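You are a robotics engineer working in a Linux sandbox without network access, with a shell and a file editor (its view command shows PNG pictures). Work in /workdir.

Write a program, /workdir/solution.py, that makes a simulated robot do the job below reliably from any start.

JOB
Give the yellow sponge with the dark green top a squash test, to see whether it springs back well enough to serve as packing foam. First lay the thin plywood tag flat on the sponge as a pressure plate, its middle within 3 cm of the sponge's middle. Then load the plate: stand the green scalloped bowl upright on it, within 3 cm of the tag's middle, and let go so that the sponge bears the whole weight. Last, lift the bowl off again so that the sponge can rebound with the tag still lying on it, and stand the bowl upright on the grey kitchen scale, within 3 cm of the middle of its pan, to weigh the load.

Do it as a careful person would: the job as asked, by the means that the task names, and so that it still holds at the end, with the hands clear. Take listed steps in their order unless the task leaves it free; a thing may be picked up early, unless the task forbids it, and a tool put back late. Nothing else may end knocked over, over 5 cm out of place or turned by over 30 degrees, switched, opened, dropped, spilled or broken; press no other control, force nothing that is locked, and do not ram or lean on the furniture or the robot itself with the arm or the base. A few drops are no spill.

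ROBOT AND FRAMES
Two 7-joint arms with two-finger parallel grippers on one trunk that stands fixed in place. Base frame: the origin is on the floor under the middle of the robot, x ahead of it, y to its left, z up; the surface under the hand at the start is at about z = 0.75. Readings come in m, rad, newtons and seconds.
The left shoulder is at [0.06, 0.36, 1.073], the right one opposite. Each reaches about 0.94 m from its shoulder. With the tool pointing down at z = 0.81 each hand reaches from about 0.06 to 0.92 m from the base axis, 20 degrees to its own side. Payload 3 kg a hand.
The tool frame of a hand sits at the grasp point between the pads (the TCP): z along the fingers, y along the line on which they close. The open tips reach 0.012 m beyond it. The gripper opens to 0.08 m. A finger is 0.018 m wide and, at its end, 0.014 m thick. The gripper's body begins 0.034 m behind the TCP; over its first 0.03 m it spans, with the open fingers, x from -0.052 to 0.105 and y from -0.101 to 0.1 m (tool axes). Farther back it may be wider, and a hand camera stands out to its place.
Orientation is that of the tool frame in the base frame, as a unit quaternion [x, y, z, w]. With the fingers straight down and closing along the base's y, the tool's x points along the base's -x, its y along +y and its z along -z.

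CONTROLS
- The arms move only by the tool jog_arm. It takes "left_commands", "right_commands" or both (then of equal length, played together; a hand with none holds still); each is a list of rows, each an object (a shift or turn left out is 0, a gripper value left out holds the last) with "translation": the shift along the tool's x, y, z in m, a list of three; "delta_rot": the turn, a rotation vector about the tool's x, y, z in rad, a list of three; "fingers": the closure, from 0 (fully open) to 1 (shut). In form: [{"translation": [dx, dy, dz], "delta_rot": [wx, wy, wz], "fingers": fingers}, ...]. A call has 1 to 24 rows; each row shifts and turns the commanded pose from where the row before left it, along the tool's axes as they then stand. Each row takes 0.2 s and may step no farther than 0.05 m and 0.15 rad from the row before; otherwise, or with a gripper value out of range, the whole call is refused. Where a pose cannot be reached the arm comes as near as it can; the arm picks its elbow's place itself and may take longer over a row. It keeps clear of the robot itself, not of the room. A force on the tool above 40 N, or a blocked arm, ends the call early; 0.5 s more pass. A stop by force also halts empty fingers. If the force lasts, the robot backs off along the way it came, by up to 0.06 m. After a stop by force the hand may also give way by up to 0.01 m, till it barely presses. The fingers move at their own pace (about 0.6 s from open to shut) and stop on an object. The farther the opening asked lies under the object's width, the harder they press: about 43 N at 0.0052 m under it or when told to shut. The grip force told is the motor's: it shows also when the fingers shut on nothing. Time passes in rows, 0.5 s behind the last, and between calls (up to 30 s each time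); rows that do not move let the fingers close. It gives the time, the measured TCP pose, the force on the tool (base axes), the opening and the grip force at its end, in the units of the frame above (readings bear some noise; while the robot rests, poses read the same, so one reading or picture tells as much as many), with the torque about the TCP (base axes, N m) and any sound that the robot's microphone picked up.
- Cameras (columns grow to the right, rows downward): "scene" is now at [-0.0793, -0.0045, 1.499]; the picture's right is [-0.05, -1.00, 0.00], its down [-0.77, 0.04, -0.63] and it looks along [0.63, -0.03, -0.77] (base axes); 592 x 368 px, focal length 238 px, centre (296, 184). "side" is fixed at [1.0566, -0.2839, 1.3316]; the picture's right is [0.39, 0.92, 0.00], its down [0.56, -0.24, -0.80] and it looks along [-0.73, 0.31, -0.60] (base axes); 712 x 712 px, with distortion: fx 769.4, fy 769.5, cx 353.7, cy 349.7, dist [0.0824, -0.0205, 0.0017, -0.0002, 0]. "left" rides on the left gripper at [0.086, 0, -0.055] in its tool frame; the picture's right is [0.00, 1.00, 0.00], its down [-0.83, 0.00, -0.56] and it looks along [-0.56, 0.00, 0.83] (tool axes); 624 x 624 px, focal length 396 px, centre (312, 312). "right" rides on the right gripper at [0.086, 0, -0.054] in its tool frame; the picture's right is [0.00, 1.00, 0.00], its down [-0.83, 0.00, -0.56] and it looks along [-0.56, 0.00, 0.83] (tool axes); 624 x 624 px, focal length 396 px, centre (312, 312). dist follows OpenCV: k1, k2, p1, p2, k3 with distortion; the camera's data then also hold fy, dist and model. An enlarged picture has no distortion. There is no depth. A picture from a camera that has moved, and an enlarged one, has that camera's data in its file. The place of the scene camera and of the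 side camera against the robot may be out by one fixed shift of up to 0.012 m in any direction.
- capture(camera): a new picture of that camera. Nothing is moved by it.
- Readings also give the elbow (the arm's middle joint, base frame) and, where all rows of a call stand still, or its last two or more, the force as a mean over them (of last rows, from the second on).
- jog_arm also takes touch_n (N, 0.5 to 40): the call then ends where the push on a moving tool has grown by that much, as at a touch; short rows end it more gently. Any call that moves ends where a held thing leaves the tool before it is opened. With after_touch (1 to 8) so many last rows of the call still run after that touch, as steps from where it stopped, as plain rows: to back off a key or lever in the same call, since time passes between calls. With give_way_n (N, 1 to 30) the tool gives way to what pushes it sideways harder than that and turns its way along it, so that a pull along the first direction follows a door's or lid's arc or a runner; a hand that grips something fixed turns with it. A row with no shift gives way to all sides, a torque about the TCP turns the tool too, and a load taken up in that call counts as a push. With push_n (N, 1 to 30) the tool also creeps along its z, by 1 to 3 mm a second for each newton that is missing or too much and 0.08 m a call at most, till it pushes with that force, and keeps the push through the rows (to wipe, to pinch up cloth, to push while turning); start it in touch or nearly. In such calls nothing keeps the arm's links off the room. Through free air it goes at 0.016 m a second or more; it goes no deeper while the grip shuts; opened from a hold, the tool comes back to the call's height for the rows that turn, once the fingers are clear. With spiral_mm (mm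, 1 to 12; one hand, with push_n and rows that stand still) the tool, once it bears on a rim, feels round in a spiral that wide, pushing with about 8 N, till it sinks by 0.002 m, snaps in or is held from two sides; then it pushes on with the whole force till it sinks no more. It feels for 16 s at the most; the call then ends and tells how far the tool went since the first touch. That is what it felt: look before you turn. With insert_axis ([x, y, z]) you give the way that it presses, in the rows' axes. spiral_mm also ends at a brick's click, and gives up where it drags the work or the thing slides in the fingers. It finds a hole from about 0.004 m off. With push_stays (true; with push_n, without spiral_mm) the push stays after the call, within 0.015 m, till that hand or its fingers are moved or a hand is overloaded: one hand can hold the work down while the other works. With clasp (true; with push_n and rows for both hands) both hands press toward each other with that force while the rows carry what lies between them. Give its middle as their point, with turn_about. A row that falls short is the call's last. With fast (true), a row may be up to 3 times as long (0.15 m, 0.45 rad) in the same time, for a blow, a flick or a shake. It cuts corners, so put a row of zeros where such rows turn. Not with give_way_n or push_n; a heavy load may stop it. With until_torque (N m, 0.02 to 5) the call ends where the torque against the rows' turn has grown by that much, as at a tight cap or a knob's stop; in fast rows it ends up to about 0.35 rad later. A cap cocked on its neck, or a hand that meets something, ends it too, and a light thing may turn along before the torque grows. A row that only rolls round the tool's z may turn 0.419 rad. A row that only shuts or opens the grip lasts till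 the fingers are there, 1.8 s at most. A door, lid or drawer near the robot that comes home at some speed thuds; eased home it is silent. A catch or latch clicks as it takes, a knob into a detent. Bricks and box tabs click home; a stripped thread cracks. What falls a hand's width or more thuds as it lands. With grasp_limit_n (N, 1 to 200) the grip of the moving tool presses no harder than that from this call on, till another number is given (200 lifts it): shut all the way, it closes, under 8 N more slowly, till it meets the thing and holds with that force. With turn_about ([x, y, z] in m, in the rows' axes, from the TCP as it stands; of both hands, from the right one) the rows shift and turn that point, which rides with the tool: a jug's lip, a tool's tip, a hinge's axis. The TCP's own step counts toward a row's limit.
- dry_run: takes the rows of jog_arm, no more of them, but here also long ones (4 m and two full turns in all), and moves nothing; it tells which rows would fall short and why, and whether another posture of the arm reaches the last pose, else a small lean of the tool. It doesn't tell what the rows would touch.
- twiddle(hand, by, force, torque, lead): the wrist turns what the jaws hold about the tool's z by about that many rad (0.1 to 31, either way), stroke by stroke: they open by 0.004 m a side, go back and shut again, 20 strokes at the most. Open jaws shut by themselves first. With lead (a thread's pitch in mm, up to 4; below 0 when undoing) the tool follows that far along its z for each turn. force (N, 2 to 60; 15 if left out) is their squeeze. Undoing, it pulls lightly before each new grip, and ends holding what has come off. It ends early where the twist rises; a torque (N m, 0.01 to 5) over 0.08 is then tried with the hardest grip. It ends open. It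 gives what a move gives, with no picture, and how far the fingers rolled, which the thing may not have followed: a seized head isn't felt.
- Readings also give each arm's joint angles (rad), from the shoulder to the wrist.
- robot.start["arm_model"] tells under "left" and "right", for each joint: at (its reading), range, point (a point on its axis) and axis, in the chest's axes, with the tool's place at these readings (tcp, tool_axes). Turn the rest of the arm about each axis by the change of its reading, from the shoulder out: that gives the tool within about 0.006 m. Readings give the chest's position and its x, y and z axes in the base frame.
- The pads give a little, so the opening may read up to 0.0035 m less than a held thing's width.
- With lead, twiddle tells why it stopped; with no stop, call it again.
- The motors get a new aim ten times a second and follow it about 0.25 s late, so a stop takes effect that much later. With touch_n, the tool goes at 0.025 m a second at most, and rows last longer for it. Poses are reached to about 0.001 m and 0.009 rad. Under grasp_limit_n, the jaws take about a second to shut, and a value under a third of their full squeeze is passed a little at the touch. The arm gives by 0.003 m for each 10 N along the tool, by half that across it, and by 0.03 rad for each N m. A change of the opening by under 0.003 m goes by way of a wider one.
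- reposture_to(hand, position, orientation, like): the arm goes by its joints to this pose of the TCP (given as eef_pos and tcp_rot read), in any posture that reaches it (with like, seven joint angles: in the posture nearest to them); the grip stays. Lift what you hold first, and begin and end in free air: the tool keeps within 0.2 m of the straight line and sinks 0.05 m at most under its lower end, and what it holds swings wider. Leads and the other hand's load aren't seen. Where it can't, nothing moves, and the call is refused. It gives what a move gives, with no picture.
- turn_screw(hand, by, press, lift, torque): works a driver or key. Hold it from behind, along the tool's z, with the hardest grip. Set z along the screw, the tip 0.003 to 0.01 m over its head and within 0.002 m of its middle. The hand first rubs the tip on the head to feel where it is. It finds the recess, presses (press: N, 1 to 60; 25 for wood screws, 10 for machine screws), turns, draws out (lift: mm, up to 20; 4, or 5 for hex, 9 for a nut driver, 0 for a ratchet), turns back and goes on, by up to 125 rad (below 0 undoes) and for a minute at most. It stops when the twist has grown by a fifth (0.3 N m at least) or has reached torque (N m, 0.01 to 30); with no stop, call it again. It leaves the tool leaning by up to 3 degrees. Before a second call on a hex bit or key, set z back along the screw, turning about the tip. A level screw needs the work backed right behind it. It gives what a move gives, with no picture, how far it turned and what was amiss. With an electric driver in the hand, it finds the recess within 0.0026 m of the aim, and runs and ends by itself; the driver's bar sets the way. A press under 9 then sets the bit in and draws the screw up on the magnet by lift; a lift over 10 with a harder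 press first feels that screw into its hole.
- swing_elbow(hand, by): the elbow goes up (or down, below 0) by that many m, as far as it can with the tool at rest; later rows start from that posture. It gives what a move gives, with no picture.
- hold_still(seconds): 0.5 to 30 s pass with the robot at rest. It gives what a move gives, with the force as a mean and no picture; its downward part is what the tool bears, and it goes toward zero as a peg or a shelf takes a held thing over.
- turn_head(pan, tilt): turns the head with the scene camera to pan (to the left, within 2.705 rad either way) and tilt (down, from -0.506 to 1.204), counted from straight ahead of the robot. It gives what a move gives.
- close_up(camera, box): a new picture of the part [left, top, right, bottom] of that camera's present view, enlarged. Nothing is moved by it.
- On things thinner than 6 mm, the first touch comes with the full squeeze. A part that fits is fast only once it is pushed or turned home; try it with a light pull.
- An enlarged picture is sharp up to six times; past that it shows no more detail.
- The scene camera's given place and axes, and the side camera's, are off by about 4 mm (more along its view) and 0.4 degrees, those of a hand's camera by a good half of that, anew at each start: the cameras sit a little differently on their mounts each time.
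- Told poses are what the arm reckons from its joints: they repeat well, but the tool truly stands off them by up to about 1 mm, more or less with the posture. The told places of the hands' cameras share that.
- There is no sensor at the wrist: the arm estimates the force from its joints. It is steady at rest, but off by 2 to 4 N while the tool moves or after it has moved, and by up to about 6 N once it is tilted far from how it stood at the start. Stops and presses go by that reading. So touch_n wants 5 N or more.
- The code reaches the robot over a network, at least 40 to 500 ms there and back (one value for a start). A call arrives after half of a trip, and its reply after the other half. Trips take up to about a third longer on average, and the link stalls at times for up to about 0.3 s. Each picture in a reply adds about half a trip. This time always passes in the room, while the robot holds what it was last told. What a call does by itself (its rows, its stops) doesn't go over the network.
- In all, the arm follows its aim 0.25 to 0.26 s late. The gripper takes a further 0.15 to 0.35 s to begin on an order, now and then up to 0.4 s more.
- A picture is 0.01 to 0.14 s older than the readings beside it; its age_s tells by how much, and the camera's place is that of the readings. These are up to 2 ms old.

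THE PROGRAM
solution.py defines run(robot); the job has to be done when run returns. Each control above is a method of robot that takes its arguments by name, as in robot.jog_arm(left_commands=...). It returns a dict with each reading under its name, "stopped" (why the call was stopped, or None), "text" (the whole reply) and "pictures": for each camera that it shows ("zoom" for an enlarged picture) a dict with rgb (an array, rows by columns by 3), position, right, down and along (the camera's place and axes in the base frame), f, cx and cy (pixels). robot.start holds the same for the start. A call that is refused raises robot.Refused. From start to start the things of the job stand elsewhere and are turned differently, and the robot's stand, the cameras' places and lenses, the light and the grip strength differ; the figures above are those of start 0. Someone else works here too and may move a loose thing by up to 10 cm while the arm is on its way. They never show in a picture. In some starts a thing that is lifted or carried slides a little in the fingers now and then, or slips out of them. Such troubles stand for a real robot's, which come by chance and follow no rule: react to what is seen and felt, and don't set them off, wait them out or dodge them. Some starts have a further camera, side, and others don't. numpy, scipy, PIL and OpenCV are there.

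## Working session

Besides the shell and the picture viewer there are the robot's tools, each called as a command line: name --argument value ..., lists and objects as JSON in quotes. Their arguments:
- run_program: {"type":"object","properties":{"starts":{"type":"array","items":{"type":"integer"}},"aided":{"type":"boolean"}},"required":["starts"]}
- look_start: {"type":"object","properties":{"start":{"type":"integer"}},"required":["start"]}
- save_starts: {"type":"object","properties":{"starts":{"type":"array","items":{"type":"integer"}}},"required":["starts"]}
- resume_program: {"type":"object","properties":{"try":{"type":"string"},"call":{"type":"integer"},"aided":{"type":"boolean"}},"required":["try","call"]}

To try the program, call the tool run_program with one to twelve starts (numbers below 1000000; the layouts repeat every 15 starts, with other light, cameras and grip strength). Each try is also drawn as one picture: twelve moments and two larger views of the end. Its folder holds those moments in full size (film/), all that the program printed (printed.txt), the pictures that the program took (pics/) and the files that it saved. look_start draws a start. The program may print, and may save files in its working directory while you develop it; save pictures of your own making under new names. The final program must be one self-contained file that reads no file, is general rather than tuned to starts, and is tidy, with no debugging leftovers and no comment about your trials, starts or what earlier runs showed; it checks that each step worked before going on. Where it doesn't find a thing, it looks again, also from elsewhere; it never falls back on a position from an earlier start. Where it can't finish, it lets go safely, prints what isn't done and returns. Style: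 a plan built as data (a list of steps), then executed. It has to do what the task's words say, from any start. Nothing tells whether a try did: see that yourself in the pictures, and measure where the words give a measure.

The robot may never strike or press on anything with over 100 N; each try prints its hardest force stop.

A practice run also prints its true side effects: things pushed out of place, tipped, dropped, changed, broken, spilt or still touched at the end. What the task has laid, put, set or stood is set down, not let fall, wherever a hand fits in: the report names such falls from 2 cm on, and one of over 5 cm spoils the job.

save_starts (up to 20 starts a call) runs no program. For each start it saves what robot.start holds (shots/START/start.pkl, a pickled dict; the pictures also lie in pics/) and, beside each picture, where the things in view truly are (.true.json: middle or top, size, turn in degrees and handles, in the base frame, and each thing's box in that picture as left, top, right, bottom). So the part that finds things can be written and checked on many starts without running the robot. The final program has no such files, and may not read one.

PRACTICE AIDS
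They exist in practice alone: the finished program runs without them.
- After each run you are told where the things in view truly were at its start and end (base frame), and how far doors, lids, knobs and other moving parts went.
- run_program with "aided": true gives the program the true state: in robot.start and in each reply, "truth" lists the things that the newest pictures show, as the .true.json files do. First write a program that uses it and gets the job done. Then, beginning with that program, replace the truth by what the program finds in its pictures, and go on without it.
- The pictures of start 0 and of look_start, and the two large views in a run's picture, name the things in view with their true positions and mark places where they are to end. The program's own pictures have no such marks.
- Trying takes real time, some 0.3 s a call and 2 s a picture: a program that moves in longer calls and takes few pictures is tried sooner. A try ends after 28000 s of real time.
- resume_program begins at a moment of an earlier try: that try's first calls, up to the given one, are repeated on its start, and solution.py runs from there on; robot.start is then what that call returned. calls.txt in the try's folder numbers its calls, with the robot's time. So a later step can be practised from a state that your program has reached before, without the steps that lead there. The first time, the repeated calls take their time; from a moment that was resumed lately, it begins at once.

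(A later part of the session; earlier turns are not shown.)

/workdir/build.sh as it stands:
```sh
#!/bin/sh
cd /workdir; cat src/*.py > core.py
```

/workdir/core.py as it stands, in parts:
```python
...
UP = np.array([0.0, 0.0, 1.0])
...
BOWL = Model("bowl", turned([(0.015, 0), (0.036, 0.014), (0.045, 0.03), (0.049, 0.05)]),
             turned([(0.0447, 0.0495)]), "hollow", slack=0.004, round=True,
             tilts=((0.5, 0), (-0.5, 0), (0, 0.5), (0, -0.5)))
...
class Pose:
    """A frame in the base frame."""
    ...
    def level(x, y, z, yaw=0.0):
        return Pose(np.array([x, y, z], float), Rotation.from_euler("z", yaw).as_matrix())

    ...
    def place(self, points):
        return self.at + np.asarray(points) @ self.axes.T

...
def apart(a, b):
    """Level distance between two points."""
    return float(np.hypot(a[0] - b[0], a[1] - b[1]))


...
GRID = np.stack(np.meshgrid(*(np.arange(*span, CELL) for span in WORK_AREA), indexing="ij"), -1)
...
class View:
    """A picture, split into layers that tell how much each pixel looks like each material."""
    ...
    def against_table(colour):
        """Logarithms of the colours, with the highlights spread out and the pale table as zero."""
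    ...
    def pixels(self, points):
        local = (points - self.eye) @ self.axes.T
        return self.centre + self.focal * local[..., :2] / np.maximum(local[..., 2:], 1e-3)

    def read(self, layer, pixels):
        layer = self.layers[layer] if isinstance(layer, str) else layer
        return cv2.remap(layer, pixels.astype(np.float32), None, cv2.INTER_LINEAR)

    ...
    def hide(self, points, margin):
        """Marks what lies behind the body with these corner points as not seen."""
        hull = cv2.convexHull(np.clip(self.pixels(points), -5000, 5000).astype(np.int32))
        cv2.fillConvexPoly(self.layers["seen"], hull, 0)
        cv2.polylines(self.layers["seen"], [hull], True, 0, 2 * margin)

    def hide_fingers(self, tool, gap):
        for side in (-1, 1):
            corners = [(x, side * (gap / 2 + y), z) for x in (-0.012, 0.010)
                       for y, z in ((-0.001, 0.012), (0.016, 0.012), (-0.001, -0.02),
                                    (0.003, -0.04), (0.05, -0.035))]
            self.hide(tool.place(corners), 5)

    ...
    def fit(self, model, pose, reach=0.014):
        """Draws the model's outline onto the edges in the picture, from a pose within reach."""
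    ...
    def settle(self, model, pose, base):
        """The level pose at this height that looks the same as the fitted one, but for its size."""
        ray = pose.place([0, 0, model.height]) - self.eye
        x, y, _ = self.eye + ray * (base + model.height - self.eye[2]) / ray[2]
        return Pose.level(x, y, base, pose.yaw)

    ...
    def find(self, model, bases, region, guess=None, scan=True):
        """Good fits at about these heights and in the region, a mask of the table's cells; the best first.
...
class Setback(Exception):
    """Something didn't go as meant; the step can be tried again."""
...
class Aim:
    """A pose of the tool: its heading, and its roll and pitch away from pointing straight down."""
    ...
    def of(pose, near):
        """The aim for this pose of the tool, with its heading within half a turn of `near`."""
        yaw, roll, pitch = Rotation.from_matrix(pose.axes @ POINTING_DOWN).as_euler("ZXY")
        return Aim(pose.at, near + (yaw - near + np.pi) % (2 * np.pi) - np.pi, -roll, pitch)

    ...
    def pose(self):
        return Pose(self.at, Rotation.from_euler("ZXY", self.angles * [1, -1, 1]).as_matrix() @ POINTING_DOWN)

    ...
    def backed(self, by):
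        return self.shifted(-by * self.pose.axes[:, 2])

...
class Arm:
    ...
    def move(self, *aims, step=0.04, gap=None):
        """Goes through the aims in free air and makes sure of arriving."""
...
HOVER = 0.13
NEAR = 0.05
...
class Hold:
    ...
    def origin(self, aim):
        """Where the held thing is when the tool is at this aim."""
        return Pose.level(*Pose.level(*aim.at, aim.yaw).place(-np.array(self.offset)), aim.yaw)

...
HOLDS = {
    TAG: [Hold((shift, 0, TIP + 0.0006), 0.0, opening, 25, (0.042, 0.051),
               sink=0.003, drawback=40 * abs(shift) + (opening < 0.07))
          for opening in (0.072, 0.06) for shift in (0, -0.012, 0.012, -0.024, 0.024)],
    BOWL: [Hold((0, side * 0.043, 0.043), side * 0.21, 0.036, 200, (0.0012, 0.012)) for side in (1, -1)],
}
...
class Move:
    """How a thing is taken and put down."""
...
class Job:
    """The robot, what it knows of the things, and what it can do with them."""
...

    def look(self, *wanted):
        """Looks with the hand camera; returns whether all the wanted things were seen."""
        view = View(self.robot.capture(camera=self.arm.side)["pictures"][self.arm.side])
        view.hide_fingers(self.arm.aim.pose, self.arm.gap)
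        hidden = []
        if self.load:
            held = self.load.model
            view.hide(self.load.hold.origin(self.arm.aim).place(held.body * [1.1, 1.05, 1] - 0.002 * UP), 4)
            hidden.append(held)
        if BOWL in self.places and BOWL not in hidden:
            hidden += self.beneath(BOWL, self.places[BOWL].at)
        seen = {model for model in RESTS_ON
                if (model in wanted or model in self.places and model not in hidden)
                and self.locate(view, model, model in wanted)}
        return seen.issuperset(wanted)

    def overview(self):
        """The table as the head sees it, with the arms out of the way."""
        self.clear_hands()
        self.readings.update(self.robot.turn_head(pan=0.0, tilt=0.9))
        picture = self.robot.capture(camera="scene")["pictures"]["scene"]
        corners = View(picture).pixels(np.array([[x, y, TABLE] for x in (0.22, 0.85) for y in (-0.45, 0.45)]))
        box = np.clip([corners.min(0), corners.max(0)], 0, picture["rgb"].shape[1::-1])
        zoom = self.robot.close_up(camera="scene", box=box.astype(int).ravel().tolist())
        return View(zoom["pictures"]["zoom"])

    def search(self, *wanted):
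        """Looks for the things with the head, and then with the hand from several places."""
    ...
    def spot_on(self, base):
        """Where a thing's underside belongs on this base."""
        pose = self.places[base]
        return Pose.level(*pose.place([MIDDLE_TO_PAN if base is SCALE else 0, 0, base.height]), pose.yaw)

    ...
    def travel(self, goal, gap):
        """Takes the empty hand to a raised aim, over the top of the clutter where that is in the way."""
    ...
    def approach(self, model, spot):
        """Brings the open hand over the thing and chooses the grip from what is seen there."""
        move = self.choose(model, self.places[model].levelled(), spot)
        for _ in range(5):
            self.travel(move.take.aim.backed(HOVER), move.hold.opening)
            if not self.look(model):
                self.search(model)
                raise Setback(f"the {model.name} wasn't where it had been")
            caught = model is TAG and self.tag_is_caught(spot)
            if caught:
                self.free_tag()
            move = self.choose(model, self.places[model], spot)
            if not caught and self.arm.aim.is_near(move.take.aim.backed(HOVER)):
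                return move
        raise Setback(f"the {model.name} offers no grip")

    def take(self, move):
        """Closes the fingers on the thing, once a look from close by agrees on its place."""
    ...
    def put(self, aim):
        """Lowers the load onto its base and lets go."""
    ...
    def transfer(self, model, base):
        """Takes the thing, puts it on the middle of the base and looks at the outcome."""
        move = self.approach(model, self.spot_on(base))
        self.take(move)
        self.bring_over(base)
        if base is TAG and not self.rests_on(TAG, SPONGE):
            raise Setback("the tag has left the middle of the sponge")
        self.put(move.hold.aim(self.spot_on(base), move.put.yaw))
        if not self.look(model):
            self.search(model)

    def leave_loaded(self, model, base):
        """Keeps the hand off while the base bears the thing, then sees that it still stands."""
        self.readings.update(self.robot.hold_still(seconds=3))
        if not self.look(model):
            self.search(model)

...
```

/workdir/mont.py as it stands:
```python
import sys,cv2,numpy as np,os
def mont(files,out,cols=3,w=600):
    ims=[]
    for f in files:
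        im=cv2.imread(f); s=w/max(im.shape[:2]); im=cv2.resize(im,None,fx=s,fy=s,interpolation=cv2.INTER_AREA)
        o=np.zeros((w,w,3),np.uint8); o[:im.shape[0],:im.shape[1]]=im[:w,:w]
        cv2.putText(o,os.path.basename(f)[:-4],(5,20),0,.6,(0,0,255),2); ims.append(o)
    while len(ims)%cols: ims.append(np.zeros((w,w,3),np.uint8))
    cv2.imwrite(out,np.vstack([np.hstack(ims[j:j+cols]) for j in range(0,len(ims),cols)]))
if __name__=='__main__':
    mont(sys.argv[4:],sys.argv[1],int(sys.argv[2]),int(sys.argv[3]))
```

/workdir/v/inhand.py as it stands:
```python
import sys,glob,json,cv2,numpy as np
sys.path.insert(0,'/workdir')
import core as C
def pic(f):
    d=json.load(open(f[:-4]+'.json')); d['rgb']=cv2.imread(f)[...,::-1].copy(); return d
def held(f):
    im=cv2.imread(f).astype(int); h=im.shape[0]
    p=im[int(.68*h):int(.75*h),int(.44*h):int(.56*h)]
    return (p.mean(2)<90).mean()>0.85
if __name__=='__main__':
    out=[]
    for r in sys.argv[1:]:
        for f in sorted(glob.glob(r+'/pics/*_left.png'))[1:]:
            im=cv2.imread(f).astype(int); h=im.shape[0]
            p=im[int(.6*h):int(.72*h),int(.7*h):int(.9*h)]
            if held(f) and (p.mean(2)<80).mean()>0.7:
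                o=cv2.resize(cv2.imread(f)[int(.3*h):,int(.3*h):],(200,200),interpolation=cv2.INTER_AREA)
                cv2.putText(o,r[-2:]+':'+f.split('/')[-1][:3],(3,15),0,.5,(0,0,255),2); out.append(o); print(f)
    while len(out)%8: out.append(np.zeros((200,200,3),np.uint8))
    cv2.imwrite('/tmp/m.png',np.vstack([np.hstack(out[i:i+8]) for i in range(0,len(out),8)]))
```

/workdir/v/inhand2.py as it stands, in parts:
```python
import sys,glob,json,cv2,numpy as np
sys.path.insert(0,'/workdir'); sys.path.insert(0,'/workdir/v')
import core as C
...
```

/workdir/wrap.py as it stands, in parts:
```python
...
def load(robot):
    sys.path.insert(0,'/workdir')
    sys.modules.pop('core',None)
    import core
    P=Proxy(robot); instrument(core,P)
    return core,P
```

```bash
cd /workdir && cat > v/mid.py <<'EOF'
import sys,glob,json,cv2,numpy as np
sys.path.insert(0,'/workdir'); sys.path.insert(0,'/workdir/v')
import core as C
from inhand import pic
out=[]
for r in sys.argv[1:]:
    calls=[l.split() for l in open(r+'/calls.txt')]
    shots=[c for c in calls if c[3] in('capture','close_up')]
    files=[f for f in sorted(glob.glob(r+'/pics/*.png')) if not f.split('/')[-1].startswith('000')]
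    assert len(shots)==len(files),(r,len(shots),len(files))
    n=[int(c[0]) for c in calls if c[3]=='hold_still'][-1]
    k=[i for i,c in enumerate(shots) if int(c[0])==n+1][0]
    everywhere=np.ones(C.GRID.shape[:2],bool)
    v=C.View(pic(files[k])); b=v.find(C.BOWL,(0.785,),everywhere&(np.linalg.norm(C.GRID-v.eye[:2],axis=2)<0.2))[0]
    bowl=v.settle(C.BOWL,b.pose,0.785)
    tag=None
    for f in files[:k][::-1]:
        if not f.endswith('left.png'): continue
        w=C.View(pic(f)); ms=[m for m in w.find(C.TAG,(0.782,),np.linalg.norm(C.GRID-bowl.at[:2],axis=2)<0.06) if m.clear and m.in_view>0.9]
        if ms: tag=w.settle(C.TAG,ms[0].pose,0.782); break
    print(r[5:],'bowl-tag %.1f mm'%(1000*C.apart(bowl.at,tag.at)),'z %.3f tilt %.0f'%(b.pose.at[2],np.degrees(b.pose.tilt)),end=' | ')
    im=cv2.imread(files[k]); h=im.shape[0]
    o=cv2.resize(im[int(.1*h):int(.85*h),int(.2*h):int(.95*h)],(180,180),interpolation=cv2.INTER_AREA)
    cv2.putText(o,r.split('start')[1],(3,15),0,.5,(0,0,255),2); out.append(o)
while len(out)%8: out.append(np.zeros((180,180,3),np.uint8))
cv2.imwrite('/tmp/m.png',np.vstack([np.hstack(out[i:i+8]) for i in range(0,len(out),8)]))
EOF
python v/mid.py runs/019_start* runs/020_start*
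python mont.py /tmp/m2.png 6 250 $(ls runs/019_start30/pics/*_left.png | sed -n 2,7p) $(ls runs/020_start9047/pics/*_left.png | sed -n 2,7p) $(ls runs/020_start8046/pics/*_left.png | sed -n 2,13p)
```

```text
019_start24 bowl-tag 4.0 mm z 0.787 tilt 0 | 019_start25 bowl-tag 3.3 mm z 0.785 tilt 1 | 019_start26 bowl-tag 2.3 mm z 0.784 tilt 1 | 019_start27 bowl-tag 4.6 mm z 0.783 tilt 1 | 019_start28 bowl-tag 7.0 mm z 0.782 tilt 1 | 019_start29 bowl-tag 3.9 mm z 0.786 tilt 1 | 019_start30 bowl-tag 6.2 mm z 0.782 tilt 2 | 019_start31 bowl-tag 0.5 mm z 0.783 tilt 1 | 019_start32 bowl-tag 6.9 mm z 0.786 tilt 0 | 019_start33 bowl-tag 7.5 mm z 0.788 tilt 1 | 019_start34 bowl-tag 3.9 mm z 0.786 tilt 0 | 019_start35 bowl-tag 2.6 mm z 0.790 tilt 1 | 020_start1039 bowl-tag 4.1 mm z 0.785 tilt 0 | 020_start2040 bowl-tag 6.2 mm z 0.787 tilt 0 | 020_start3041 bowl-tag 2.3 mm z 0.782 tilt 1 | 020_start36 bowl-tag 3.0 mm z 0.784 tilt 1 | 020_start37 bowl-tag 4.2 mm z 0.782 tilt 1 | 020_start38 bowl-tag 6.1 mm z 0.783 tilt 0 | 020_start4042 bowl-tag 3.3 mm z 0.788 tilt 2 | 020_start5043 bowl-tag 5.7 mm z 0.786 tilt 1 | 020_start6044 bowl-tag 3.9 mm z 0.780 tilt 2 | 020_start7045 bowl-tag 4.2 mm z 0.783 tilt 0 | 020_start8046 bowl-tag 3.6 mm z 0.784 tilt 0 | 020_start9047 bowl-tag 1.1 mm z 0.779 tilt 0 | 
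```

View /tmp/m.png

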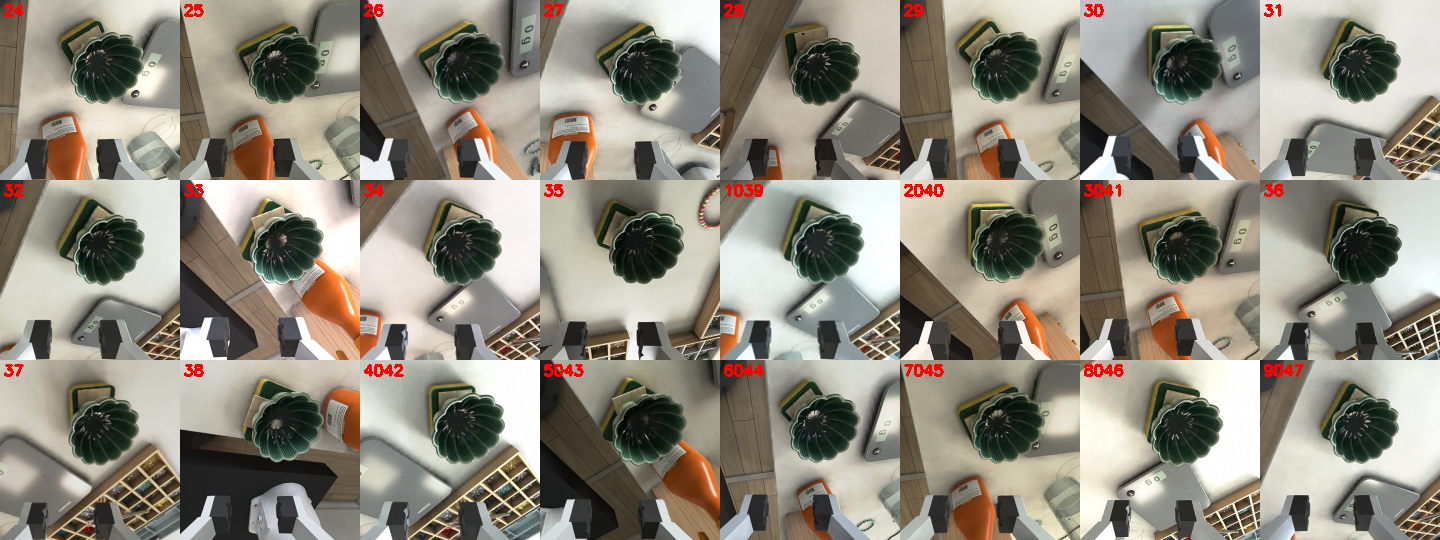

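View /tmp/m2.png

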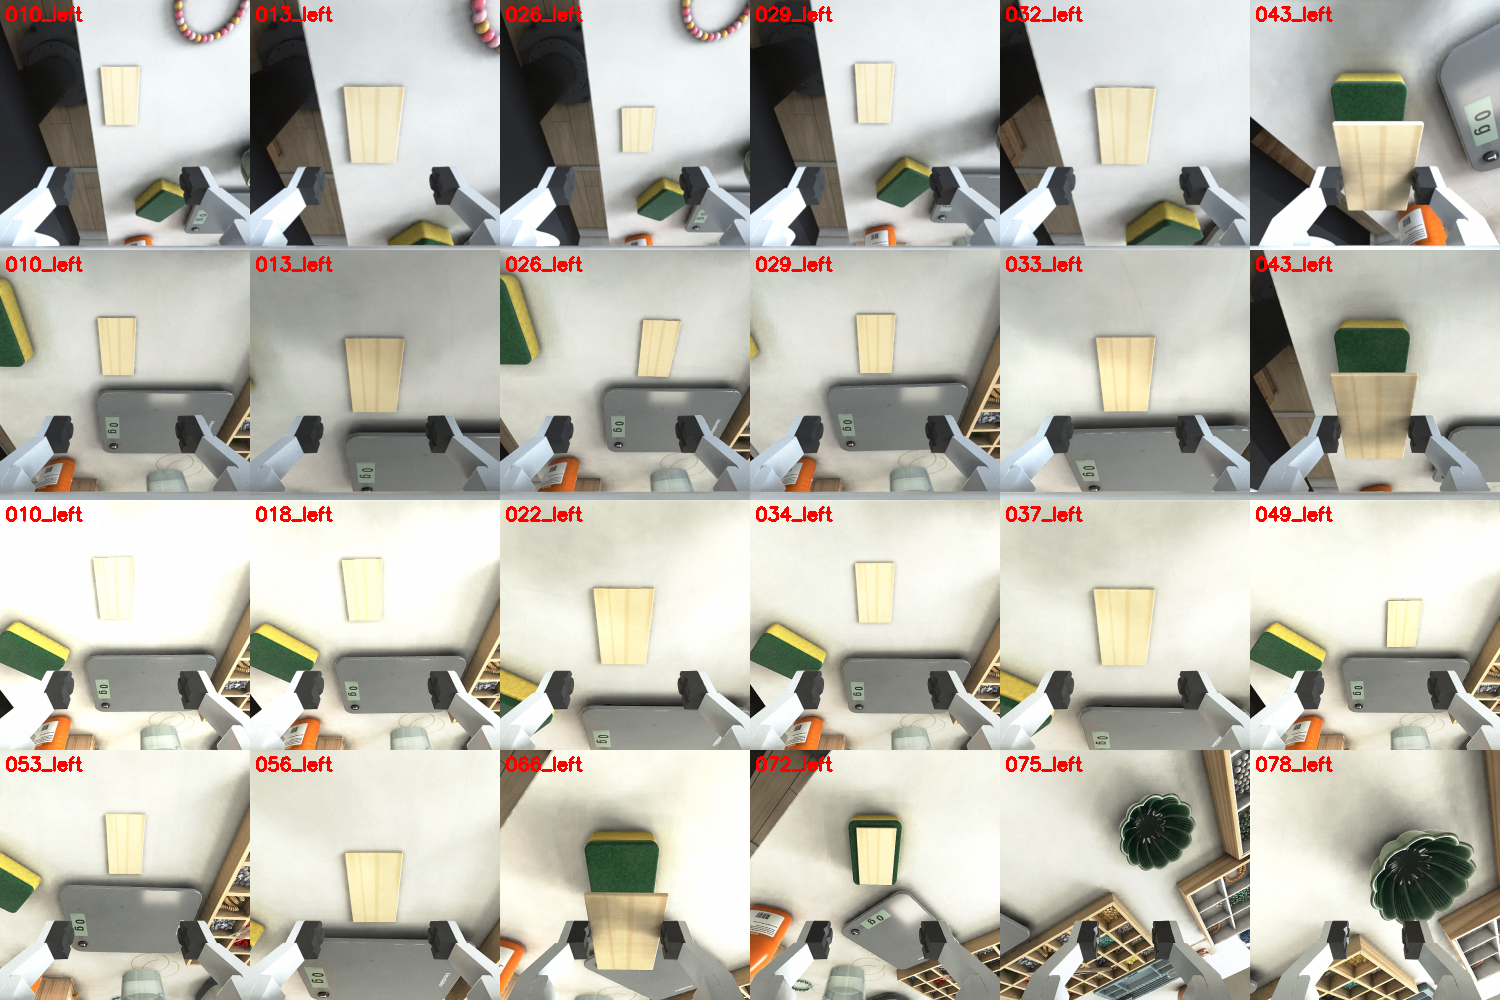

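```bash
cd /workdir && cat > /tmp/t.py <<'EOF'
import sys,glob,json,cv2,numpy as np
sys.path.insert(0,'/workdir'); sys.path.insert(0,'/workdir/v')
import core as C
from inhand import pic
rows=[]
for n in ('010','018'):
    f=f'runs/020_start8046/pics/{n}_left.png'; p=pic(f); v=C.View(p)
    g=C.Pose.level(0.495,-0.009,0.75,np.pi/2); m=v.fit(C.TAG,g)
    print(n,m.pose.at.round(4),np.degrees(m.pose.tilt),m.in_view,m.support,m.hold,m.good)
    px=v.pixels(g.place([[0,0,0],[0,0.015,0],[0.03,0,0],[0,0.035,0],[0,-0.035,0],[0.055,0,0],[-0.055,0,0]]))
    lg=v.against_table(v.layers['colour'])
    for q in px.astype(int): print('  ',v.layers['colour'][q[1],q[0]].round(0),lg[q[1],q[0]].round(2),v.layers['wood'][q[1],q[0]].round(2))
    im=cv2.imread(f); w=cv2.cvtColor((v.layers['wood']*255).astype(np.uint8),cv2.COLOR_GRAY2BGR)
    rows.append(np.hstack([im[80:380,130:430],w[80:380,130:430]]))
cv2.imwrite('/tmp/m.png',np.hstack(rows))
EOF
python /tmp/t.py; cat reg.py | head -50
```

```text
010 [ 0.496  -0.0133  0.7422] 5.34239699766075 1.0 0.725 0.27350042275880054 True
   [254. 254. 244.] [0.15 0.16 0.15] 0.0
   [255. 255. 245.] [0.15 0.16 0.15] 0.0
   [254. 254. 243.] [0.15 0.16 0.13] 0.0
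   [255. 255. 255.] [0.15 0.16 0.29] 0.0
   [254. 254. 254.] [0.15 0.16 0.29] 0.0
   [254. 255. 255.] [0.15 0.16 0.29] 0.0
   [255. 255. 255.] [0.15 0.16 0.29] 0.0
018 [ 0.4962 -0.0131  0.7422] 3.1283266846990783 1.0 1.0 0.3589578778805828 True
   [254. 254. 225.] [0.16 0.17 0.01] 1.0
   [255. 255. 227.] [0.16 0.17 0.02] 1.0
   [254. 255. 227.] [0.16 0.17 0.01] 1.0
   [254. 254. 253.] [0.16 0.17 0.27] 0.0
   [254. 254. 254.] [0.16 0.17 0.27] 0.0
   [254. 254. 246.] [0.16 0.17 0.15] 0.0
   [254. 255. 247.] [0.16 0.17 0.16] 0.0
import sys; sys.path[:0]=['/workdir','/workdir/v']
import pickle,numpy as np,glob,importlib,time,cv2,os
from multiprocessing import Pool
from scipy.spatial.transform import Rotation as Ro
cv2.setNumThreads(1)
mods=[importlib.import_module(m) for m in sys.argv[2].split(',')]
NM={'TAG':'plywood gift tag','BOWL':'green scalloped bowl','SPONGE':'sponge','SCALE':'kitchen scale'}
name=sys.argv[1]
def one(f):
    d=pickle.load(open(f,'rb'))
    if 'last' not in d or not d.get('truth'): return
    k=list(d['pictures'])[0]; l=d['last']
    t=[t for t in d['truth'] if t['name']==NM[name]]
    if k=='scene' or not t: return
    t=t[0]; c=np.array(t['centre'])
    if c[2]>0.8 and name=='TAG' or 'bring_over' in d['where'] and name=='BOWL': return
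    b=[t for t in d['truth'] if t['name']==NM['BOWL']]
    if name in('TAG','SPONGE') and b and np.hypot(*(c-b[0]['centre'])[:2])<0.04: return
    out=[]
    for core in mods:
        M=getattr(core,name); t0=time.process_time()
        v=core.View(d['pictures'][k])
        if k!='zoom': v.hide_fingers(core.Pose(np.array(l[k+'_eef_pos']),Ro.from_quat(l[k+'_tcp_rot']).as_matrix()),l[k+'_finger_gap'])
        region=np.linalg.norm(core.GRID-c[:2],axis=2)<(2 if k=='zoom' else 0.13)
        ms=v.find(M,core.BASES[M],None,region)
        e=np.hypot(*(v.settle(M,ms[0].pose,c[2]-M.height/2).at-c)[:2])*1000 if ms else np.nan
        out.append((e,time.process_time()-t0,ms[0].support if ms else 0))
    return f,k,t.get('tilt',0) or 0,out
fs=sorted(sum([glob.glob(f'runs/{g}/[0-9][0-9][0-9].pkl') for g in sys.argv[3:]],[]))
fs=[f for f in fs if int(f[-7:-4])<260]
with Pool(os.cpu_count()) as p: R=[r for r in p.map(one,fs,4) if r]
for lab,sel in (('zoom',lambda r:r[1]=='zoom' and r[2]<10),('hand',lambda r:r[1]!='zoom' and r[2]<10),('lean zoom',lambda r:r[1]=='zoom' and r[2]>=10),('lean hand',lambda r:r[1]!='zoom' and r[2]>=10)):
    for i,m in enumerate(mods):
        e=np.array([r[3][i] for r in R if sel(r)])
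        if len(e): print(lab,m.__name__,'n',len(e),'miss',np.isnan(e[:,0]).sum(),'big',(e[:,0]>12).sum(),'bigclear',((e[:,0]>12)&(e[:,2]>.85)).sum(),'med %.1f cpu %.2f'%(np.nanmedian(e[:,0]),e[:,1].mean()))
bad=[r for r in R if not r[3][-1][0]<12 and r[2]<10]
print(' '.join('%s:%.0f/%.2f'%(r[0][5:-4],r[3][-1][0],r[3][-1][2]) for r in bad[:40]))
```

View /tmp/m.png

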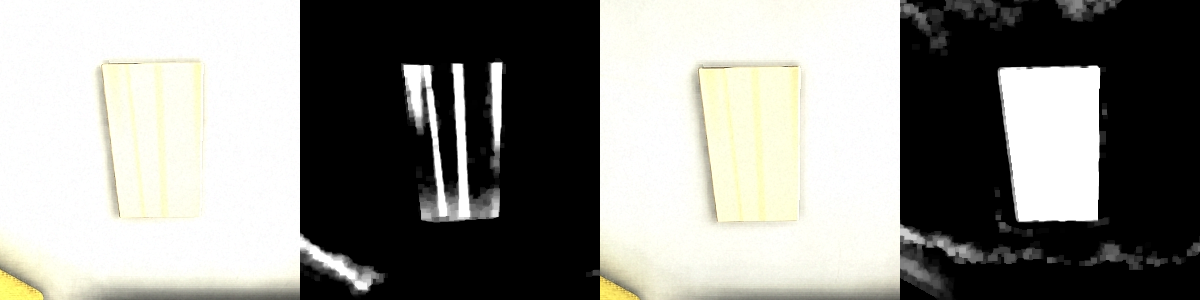

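```bash
cd /workdir && cat > v/bright.py <<'EOF'
import sys,glob,json,cv2,numpy as np
sys.path.insert(0,'/workdir'); sys.path.insert(0,'/workdir/v')
import core as C
from inhand import pic
from multiprocessing import Pool
cv2.setNumThreads(1)
def one(r):
    o=[]
    fs=[f for f in sorted(glob.glob(r+'/pics/*.png')) if 'zoom' in f or 'left' in f and '/000' not in f][:3]
    for f in fs:
        p=pic(f); v=C.View(p); reg=np.linalg.norm(C.GRID-[0.48,0.08],axis=2)<0.26
        ms=v.find(C.TAG,(0.75,),reg)
        if not ms: o.append('  -miss- '); continue
        q=v.pixels(ms[0].pose.place(np.random.RandomState(0).uniform(-1,1,(50,3))*[.035,.02,0])).astype(int)
        c=np.median(p['rgb'][np.clip(q[:,1],0,p['rgb'].shape[0]-1),np.clip(q[:,0],0,p['rgb'].shape[1]-1)],0)
        o.append('%3d/%.2f'%(c[2],ms[0].support))
    return r[5:].replace('_start',':')+' '+' '.join(o)
seen={}
for r in sorted(glob.glob('runs/0*')): seen[r.split('start')[1]]=r
with Pool(4) as p: R=p.map(one,list(seen.values()))
for i in range(0,len(R),3): print(' | '.join('%-37s'%x for x in R[i:i+3]))
EOF
python v/bright.py
```

```text
017:0 190/1.00 216/1.00 189/1.00      | 010:1 143/1.00 166/1.00 180/1.00      | 017:10 189/1.00 182/1.00 185/1.00    
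012:11 212/1.00 199/1.00 179/1.00     | 016:2 163/1.00 178/1.00 157/1.00      | 017:3 166/0.99 164/1.00 155/1.00     
016:4 182/1.00 179/1.00 150/1.00      | 010:5 221/1.00 213/1.00 163/1.00      | 016:6 226/1.00 221/1.00 193/1.00     
017:7 179/1.00 178/1.00 161/1.00      | 017:8 141/0.99 139/1.00 128/1.00      | 011:9 163/0.99 176/1.00 174/1.00     
011:12 210/1.00 188/1.00 146/1.00     | 017:13 168/0.99 165/1.00 162/0.90     | 011:14 123/1.00 129/1.00 110/1.00    
018:20 187/1.00 162/1.00 160/1.00     | 018:21 179/1.00 203/1.00 197/1.00     | 018:22 146/1.00 149/1.00 125/1.00    
018:23 203/1.00 224/1.00 186/1.00     | 019:24 179/1.00 158/1.00 170/1.00     | 019:25 149/1.00 153/1.00 132/1.00    
019:26 202/1.00 170/1.00 200/1.00     | 019:27 224/0.99 238/1.00 208/1.00     | 019:28 159/1.00 152/1.00 151/1.00    
019:29 197/1.00 164/1.00 162/1.00     | 019:30 226/1.00 216/1.00 204/1.00     | 019:31 155/1.00 177/1.00 155/1.00    
019:32 216/1.00 184/1.00 171/1.00     | 019:33 180/1.00 233/0.96 200/1.00     | 019:34 215/1.00 220/1.00 218/1.00    
019:35 196/1.00 143/1.00 159/1.00     | 020:1039 225/1.00 221/1.00 216/1.00   | 020:2040 202/1.00 196/1.00 178/1.00  
020:3041 185/1.00 170/1.00 162/1.00   | 020:36 165/0.97 222/1.00 197/0.96     | 020:37 171/1.00 148/1.00 140/1.00    
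020:38 183/1.00 176/1.00 162/1.00     | 020:4042 180/1.00 192/1.00 190/1.00   | 020:5043 180/1.00 144/1.00 134/1.00  
020:6044 167/1.00 170/1.00 145/1.00   | 020:7045 137/1.00 142/1.00 144/1.00   | 020:8046 190/1.00   -miss-  191/1.00 
020:9047 176/1.00 179/1.00 152/1.00  
```

```bash
cd /workdir && rm -rf src_v3 && cp -r src src_v3 && cp solution.py solution_v3.py.txt && python - <<'EOF'
def sub(path, old, new):
    s=open(path).read(); assert s.count(old)==1,(path,old,s.count(old)); open(path,'w').write(s.replace(old,new))
J='src/e_job.py'
sub(J,'''            self.travel(move.take.aim.backed(HOVER), move.hold.opening)
            if not self.look(model):
                self.search(model)
                raise Setback(f"the {model.name} wasn't where it had been")
''','''            self.travel(move.take.aim.backed(HOVER), move.hold.opening)
            if not self.look(model):
                self.arm.move(move.take.aim.backed(NEAR + 0.02))
                if not self.look(model):
                    self.search(model)
                    raise Setback(f"the {model.name} wasn't where it had been")
''')
sub(J,'''            held = self.load.model
            view.hide(''','''            held = self.load.model
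            if held is BOWL:
                self.allow_for_slide(view)
            view.hide(''')
sub(J,'''    def look(self, *wanted):
''','''    def allow_for_slide(self, view):
        """Corrects the hold if the bowl has slid down in the fingers, which brings more of its rim into view."""
        hold = self.load.hold
        meant = hold.origin(self.arm.aim)
        match = view.fit(BOWL, replace(meant, at=meant.at - 0.006 * UP), reach=0.008)
        slide = meant.at[2] - match.pose.at[2] - 0.003
        if match.good and match.in_view > 0.45 and slide > 0.002:
            self.load = replace(self.load, hold=replace(hold, offset=tuple(hold.offset + min(slide, 0.01) * UP)))

    def look(self, *wanted):
''')
sub(J,'''        self.put(move.hold.aim(self.spot_on(base), move.put.yaw))
''','''        self.put(self.load.hold.aim(self.spot_on(base), move.put.yaw))
''')
EOF
./build.sh; cat > /tmp/t.py <<'EOF'
import sys,glob,json,cv2,numpy as np,pickle,types
sys.path.insert(0,'/workdir'); sys.path.insert(0,'/workdir/v')
import core as C
from inhand import pic
from scipy.spatial.transform import Rotation as R
CAM=np.array([[0,1,0],[-0.83,0,-0.56],[-0.56,0,0.83]],float); CAM/=np.linalg.norm(CAM,axis=1)[:,None]
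def tool_of(p):
    A=np.array([p[k] for k in('right','down','along')])
    M=R.from_matrix(A.T@CAM).as_matrix()
    return C.Pose(np.array(p['position'])-M@[0.086,0,-0.055],M)
def slide(p,tool):
    aim=C.Aim.of(tool,0.0); hold=C.HOLDS[C.BOWL][0 if aim.roll>0 else 1]
    j=types.SimpleNamespace(load=C.Move(C.BOWL,hold,None,None),arm=types.SimpleNamespace(aim=aim))
    v=C.View(p); v.hide_fingers(tool,0.004); C.Job.allow_for_slide(j,v)
    return (j.load.hold.offset[2]-hold.offset[2])*1000
n=0
for r in sorted(glob.glob('runs/018*')+glob.glob('runs/019*')+glob.glob('runs/020*')):
    for f in sorted(glob.glob(r+'/pics/*_left.png'))[1:]:
        p=pic(f); tool=tool_of(p); aim=C.Aim.of(tool,0.0)
        if abs(abs(aim.roll)-.21)<.03 and (abs(aim.at[2]-(.785+.043+.04))<.003 or abs(aim.at[2]-(.768+.043+.04))<.003):
            n+=1; s=slide(p,tool)
            if s: print(f,round(s,1))
print(n)
for f,tr,*_ in pickle.load(open('/tmp/rows.pkl','rb')):
    d=pickle.load(open(f,'rb')); l=d['last']
    s=slide(d['pictures']['left'],C.Pose(np.array(l['left_eef_pos']),R.from_quat(l['left_tcp_rot']).as_matrix()))
    if s or tr[2]<-3.5: print(f,round(s,1),'true',tr.round(1))
for n in ('088','095'):
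    v=C.View(pic(f'runs/019_start28/pics/{n}_left.png')); m=v.fit(C.TAG,C.Pose.level(0.387,0.014,0.784,np.radians(128))); print('tag tilt',np.degrees(m.pose.tilt).round(1),m.support)
EOF
python /tmp/t.py
```

```text
runs/019_start28/pics/054_left.png 5.7
runs/020_start3041/pics/045_left.png 5.6
runs/020_start3041/pics/071_left.png 9.1
runs/020_start9047/pics/088_left.png 4.2
56
runs/011_start13/056.pkl 5.2 true [-1.4  2.  -5.8]
tag tilt 3.5 1.0
tag tilt 4.7 1.0
```

```bash
cd /workdir && python mont.py /tmp/m.png 4 330 runs/020_start3041/pics/045_left.png runs/020_start3041/pics/071_left.png runs/020_start9047/pics/088_left.png runs/019_start25/pics/068_left.png
```

```text
(no output)
```

View /tmp/m.png

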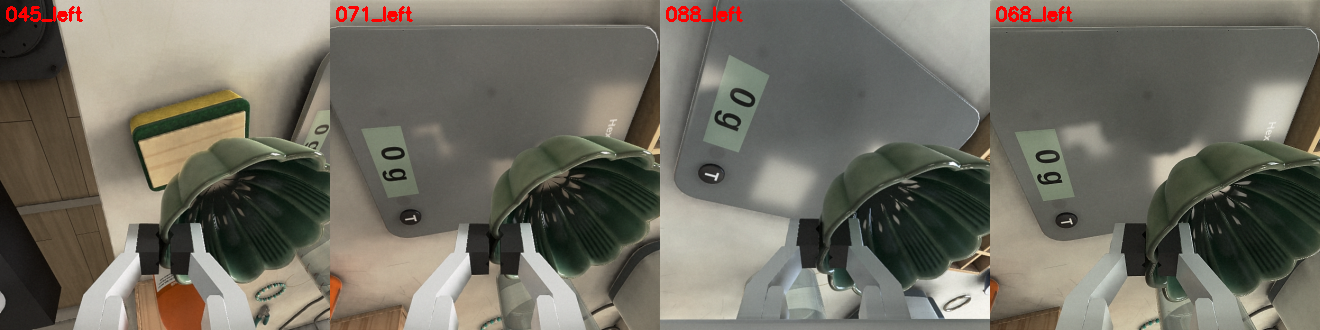

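```bash
cd /workdir && cp dev_solution.py solution.py && cat dev_solution.py lg.sh
```

```text
import sys; sys.path.insert(0,'/workdir')
import wrap
def run(robot):
    core,P=wrap.load(robot)
    core.run(P)
#!/bin/bash
# lg.sh run from to [width] ; filters a dev log
awk -v a=$2 -v b=$3 '{ if ($2 ~ /^t=/) n=$1; if (n>=a && n<=b) print }' runs/$1/log.txt | grep -v -e dry_run -e "see scale" -e capture | sed -E 's/ [a-z_\/]*\/([a-z_]+\/[a-z_]+) / \1 /; s/cpu=[0-9.]+ //; s/jog_arm //; s/STOP:.*(changed|limit|left the tool).*/STOP \1/; s/ +/ /g; s/([^0-9])0\.([0-9])/\1.\2/g; s/gap=//; s/t= ?[0-9.]+ //' | sed -E "s/\|${5:-bowl}[^|]*//" | cut -c1-${4:-170}
```

run_program --starts '[3041,28,8046]' --aided true

```text
start 3041: the program ran to its end; ended at 114 s after 73 calls; force stops 0; side effects: none; picture: runs/021_start3041/film.png
truly, at the start (base frame, m): plywood gift tag middle [0.336, 0.13, 0.751], turned 90.0 degrees; sponge middle [0.381, -0.14, 0.766]; green scalloped bowl middle [0.573, 0.135, 0.775], turned -78.0 degrees; kitchen scale pan top [0.618, -0.15, 0.768], turned -90.0 degrees; pink bead strand middle [0.573, 0.332, 0.759]; beaded wire bangle middle [0.43, 0.24, 0.753], turned 90.0 degrees; jewellery box lid middle [0.405, 0.41, 0.806], turned to -0.0 degrees (shut 0.0, open 100.0); walnut jewellery box middle [0.405, 0.41, 0.775], turned 90.0 degrees; measuring jug middle [0.65, -0.39, 0.822], turned -70.0 degrees; ash gem box middle [0.661, 0.41, 0.769], turned 91.0 degrees; glue remover spray trigger middle [0.344, -0.33, 0.93], turned to -0.0 degrees (shut 0.0, open 20.0); blue bead strand middle [0.581, 0.477, 0.76]; kitchen scale tare button middle [0.514, -0.205, 0.769], slid to -0.0 (shut 0.0, open 0.002); kitchen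 scale middle [0.6, -0.15, 0.759], turned -90.0 degrees; glue remover spray middle [0.37, -0.315, 0.862], turned 30.0 degrees; green bead strand middle [0.746, -0.182, 0.758]
truly, at the end (base frame, m): plywood gift tag middle [0.379, -0.139, 0.784], turned 11.0 degrees; sponge middle [0.381, -0.14, 0.766]; green scalloped bowl middle [0.618, -0.151, 0.793], turned -83.0 degrees; kitchen scale pan top [0.618, -0.15, 0.768], turned -90.0 degrees; glue remover spray trigger middle [0.344, -0.33, 0.93], turned to -0.0 degrees (shut 0.0, open 20.0); toggles drawer middle [0.389, -0.449, 0.884], slid to 0.0 (shut 0.0, open 0.11); steel hoops drawer middle [0.389, -0.556, 0.884], slid to 0.0 (shut 0.0, open 0.11); wood beads drawer middle [0.389, -0.449, 0.828], slid to 0.0 (shut 0.0, open 0.11); jewellery box lid middle [0.405, 0.41, 0.806], turned to -0.0 degrees (shut 0.0, open 100.0); glue remover spray middle [0.37, -0.315, 0.862], turned 30.0 degrees; star charms drawer middle [0.389, -0.664, 0.884], slid to 0.0 (shut 0.0, open 0.11); findings chest middle [0.385, -0.61, 0.837], turned 90.0 degrees; repairs drawer middle [0.389, -0.449, 0.772], slid to 0.0 (shut 0.0, open 0.11); measuring jug middle [0.65, -0.39, 0.822], turned -70.0 degrees; walnut jewellery box middle [0.405, 0.41, 0.775], turned 90.0 degrees; tags drawer middle [0.389, -0.556, 0.772], slid to 0.0 (shut 0.0, open 0.11)
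truly, parts that move: jewellery box lid turns from 0 (shut) to 100 (open) degrees: -0 at the start, -0 to -0 on the way, -0 at the end; glue remover spray trigger turns from 0 (shut) to 20 (open) degrees: -0 at the start, -0 to -0 on the way, -0 at the end; kitchen scale tare button slides from 0 (shut) to 2 (open) mm: -0 at the start, -0 to -0 on the way, -0 at the end; wood beads drawer slides from 0 (shut) to 110 (open) mm: 0 at the start, 0 to 0 on the way, 0 at the end; repairs drawer slides from 0 (shut) to 110 (open) mm: 0 at the start, 0 to 0 on the way, 0 at the end; tags drawer slides from 0 (shut) to 110 (open) mm: 0 at the start, 0 to 0 on the way, 0 at the end; toggles drawer slides from 0 (shut) to 110 (open) mm: 0 at the start, 0 to 0 on the way, 0 at the end; brass wire drawer slides from 0 (shut) to 110 (open) mm: 0 at the start, 0 to 0 on the way, 0 at the end
t=17 tag has moved

start 28: the program ran to its end; ended at 85 s after 66 calls; force stops 0; side effects: none; picture: runs/021_start28/film.png
truly, at the start (base frame, m): plywood gift tag middle [0.486, 0.07, 0.751], turned 90.0 degrees; sponge middle [0.388, 0.009, 0.766]; green scalloped bowl middle [0.656, 0.207, 0.775], turned -139.0 degrees; kitchen scale pan top [0.668, -0.1, 0.768], turned -90.0 degrees; glue remover spray trigger middle [0.394, -0.28, 0.93], turned to -0.0 degrees (shut 0.0, open 20.0); glue remover spray middle [0.42, -0.265, 0.862], turned 30.0 degrees; kitchen scale tare button middle [0.564, -0.155, 0.769], slid to -0.0 (shut 0.0, open 0.002); kitchen scale middle [0.65, -0.1, 0.759], turned -90.0 degrees; pink bead strand middle [0.623, 0.382, 0.759]; beaded wire bangle middle [0.48, 0.29, 0.753], turned 90.0 degrees; jewellery box lid middle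 [0.455, 0.46, 0.806], turned to -0.0 degrees (shut 0.0, open 100.0); ash gem box middle [0.711, 0.46, 0.769], turned 91.0 degrees; measuring jug middle [0.7, -0.34, 0.822], turned -70.0 degrees; blue bead strand middle [0.631, 0.527, 0.76]; walnut jewellery box middle [0.455, 0.46, 0.775], turned 90.0 degrees; amber bead strand middle [0.884, 0.362, 0.76]
truly, at the end (base frame, m): plywood gift tag middle [0.389, 0.008, 0.784], turned 124.0 degrees; sponge middle [0.388, 0.009, 0.766]; green scalloped bowl middle [0.668, -0.099, 0.793], turned -134.0 degrees; kitchen scale pan top [0.668, -0.1, 0.768], turned -90.0 degrees; glue remover spray trigger middle [0.394, -0.28, 0.93], turned to -0.0 degrees (shut 0.0, open 20.0); findings chest middle [0.435, -0.56, 0.837], turned 90.0 degrees; jewellery box lid middle [0.455, 0.46, 0.806], turned to -0.0 degrees (shut 0.0, open 100.0); glue remover spray middle [0.42, -0.265, 0.862], turned 30.0 degrees; walnut jewellery box middle [0.455, 0.46, 0.775], turned 90.0 degrees; beaded wire bangle middle [0.48, 0.29, 0.753], turned 90.0 degrees; measuring jug middle [0.7, -0.34, 0.822], turned -70.0 degrees; pink bead strand middle [0.623, 0.382, 0.759]; blue bead strand middle [0.631, 0.527, 0.76]; beaded wire bangle middle [0.65, -0.5, 0.753], turned 90.0 degrees; shallow gift box lid middle [0.43, 0.68, 0.782], turned 96.0 degrees; ash gem box middle [0.711, 0.46, 0.769], turned 91.0 degrees
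truly, parts that move: glue remover spray trigger turns from 0 (shut) to 20 (open) degrees: -0 at the start, -0 to -0 on the way, -0 at the end; kitchen scale tare button slides from 0 (shut) to 2 (open) mm: -0 at the start, -0 to -0 on the way, -0 at the end; jewellery box lid turns from 0 (shut) to 100 (open) degrees: -0 at the start, -0 to -0 on the way, -0 at the end; repairs drawer slides from 0 (shut) to 110 (open) mm: 0 at the start, 0 to 0 on the way, 0 at the end; tweezer arm turns from 0 (shut) to 8 (open) degrees: -0 at the start, -0 to -0 on the way, -0 at the end; toggles drawer slides from 0 (shut) to 110 (open) mm: 0 at the start, 0 to 0 on the way, 0 at the end; wood beads drawer slides from 0 (shut) to 110 (open) mm: 0 at the start, 0 to 0 on the way, 0 at the end; tags drawer slides from 0 (shut) to 110 (open) mm: 0 at the start, 0 to 0 on the way, 0 at the end

start 8046: the program ran to its end; ended at 95 s after 77 calls; force stops 0; side effects: none; picture: runs/021_start8046/film.png
truly, at the start (base frame, m): plywood gift tag middle [0.495, -0.009, 0.751], turned 90.0 degrees; sponge middle [0.359, -0.106, 0.766]; green scalloped bowl middle [0.606, 0.15, 0.775], turned -117.0 degrees; kitchen scale pan top [0.568, -0.2, 0.768], turned -90.0 degrees; measuring jug middle [0.6, -0.44, 0.822], turned -70.0 degrees; kitchen scale middle [0.55, -0.2, 0.759], turned -90.0 degrees; kitchen scale tare button middle [0.464, -0.255, 0.769], slid to -0.0 (shut 0.0, open 0.002); green bead strand middle [0.696, -0.233, 0.758]; green bead strand middle [0.707, -0.249, 0.756]; glue remover spray trigger middle [0.293, -0.38, 0.93], turned to -0.0 degrees (shut 0.0, open 20.0); pink bead strand middle [0.523, 0.282, 0.759]; ash gem box middle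 [0.611, 0.36, 0.769], turned 91.0 degrees; glue remover spray middle [0.32, -0.365, 0.862], turned 30.0 degrees; peach bead strand middle [0.706, -0.152, 0.759]; white silk thread middle [0.769, 0.202, 0.76]; rose pearl strand middle [0.764, 0.196, 0.759]
truly, at the end (base frame, m): plywood gift tag middle [0.361, -0.106, 0.784], turned 137.0 degrees; sponge middle [0.359, -0.106, 0.766]; green scalloped bowl middle [0.571, -0.203, 0.793], turned -135.0 degrees; kitchen scale pan top [0.568, -0.2, 0.768], turned -90.0 degrees; glue remover spray trigger middle [0.293, -0.38, 0.93], turned to -0.0 degrees (shut 0.0, open 20.0); toggles drawer middle [0.339, -0.499, 0.884], slid to 0.0 (shut 0.0, open 0.11); steel hoops drawer middle [0.339, -0.606, 0.884], slid to 0.0 (shut 0.0, open 0.11); glue remover spray middle [0.32, -0.365, 0.862], turned 30.0 degrees; measuring jug middle [0.6, -0.44, 0.822], turned -70.0 degrees; jewellery box lid middle [0.355, 0.36, 0.806], turned to -0.0 degrees (shut 0.0, open 100.0); blue bead strand middle [0.531, 0.427, 0.76]; walnut jewellery box middle [0.355, 0.36, 0.775], turned 90.0 degrees; findings chest middle [0.335, -0.66, 0.837], turned 90.0 degrees; ink pad middle [0.475, 0.545, 0.758], turned 90.0 degrees; rubber stamp middle [0.59, 0.545, 0.784], turned 95.0 degrees; shallow gift box lid middle [0.33, 0.58, 0.782], turned 96.0 degrees
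truly, parts that move: kitchen scale tare button slides from 0 (shut) to 2 (open) mm: -0 at the start, -0 to -0 on the way, -0 at the end; glue remover spray trigger turns from 0 (shut) to 20 (open) degrees: -0 at the start, -0 to -0 on the way, -0 at the end; jewellery box lid turns from 0 (shut) to 100 (open) degrees: -0 at the start, -0 to -0 on the way, -0 at the end; wood beads drawer slides from 0 (shut) to 110 (open) mm: 0 at the start, 0 to 0 on the way, 0 at the end; brass wire drawer slides from 0 (shut) to 110 (open) mm: 0 at the start, 0 to 0 on the way, 0 at the end; repairs drawer slides from 0 (shut) to 110 (open) mm: 0 at the start, 0 to 0 on the way, 0 at the end; toggles drawer slides from 0 (shut) to 110 (open) mm: 0 at the start, 0 to 0 on the way, 0 at the end; steel hoops drawer slides from 0 (shut) to 110 (open) mm: 0 at the start, 0 to 0 on the way, 0 at the end
t=37 bowl has moved
```

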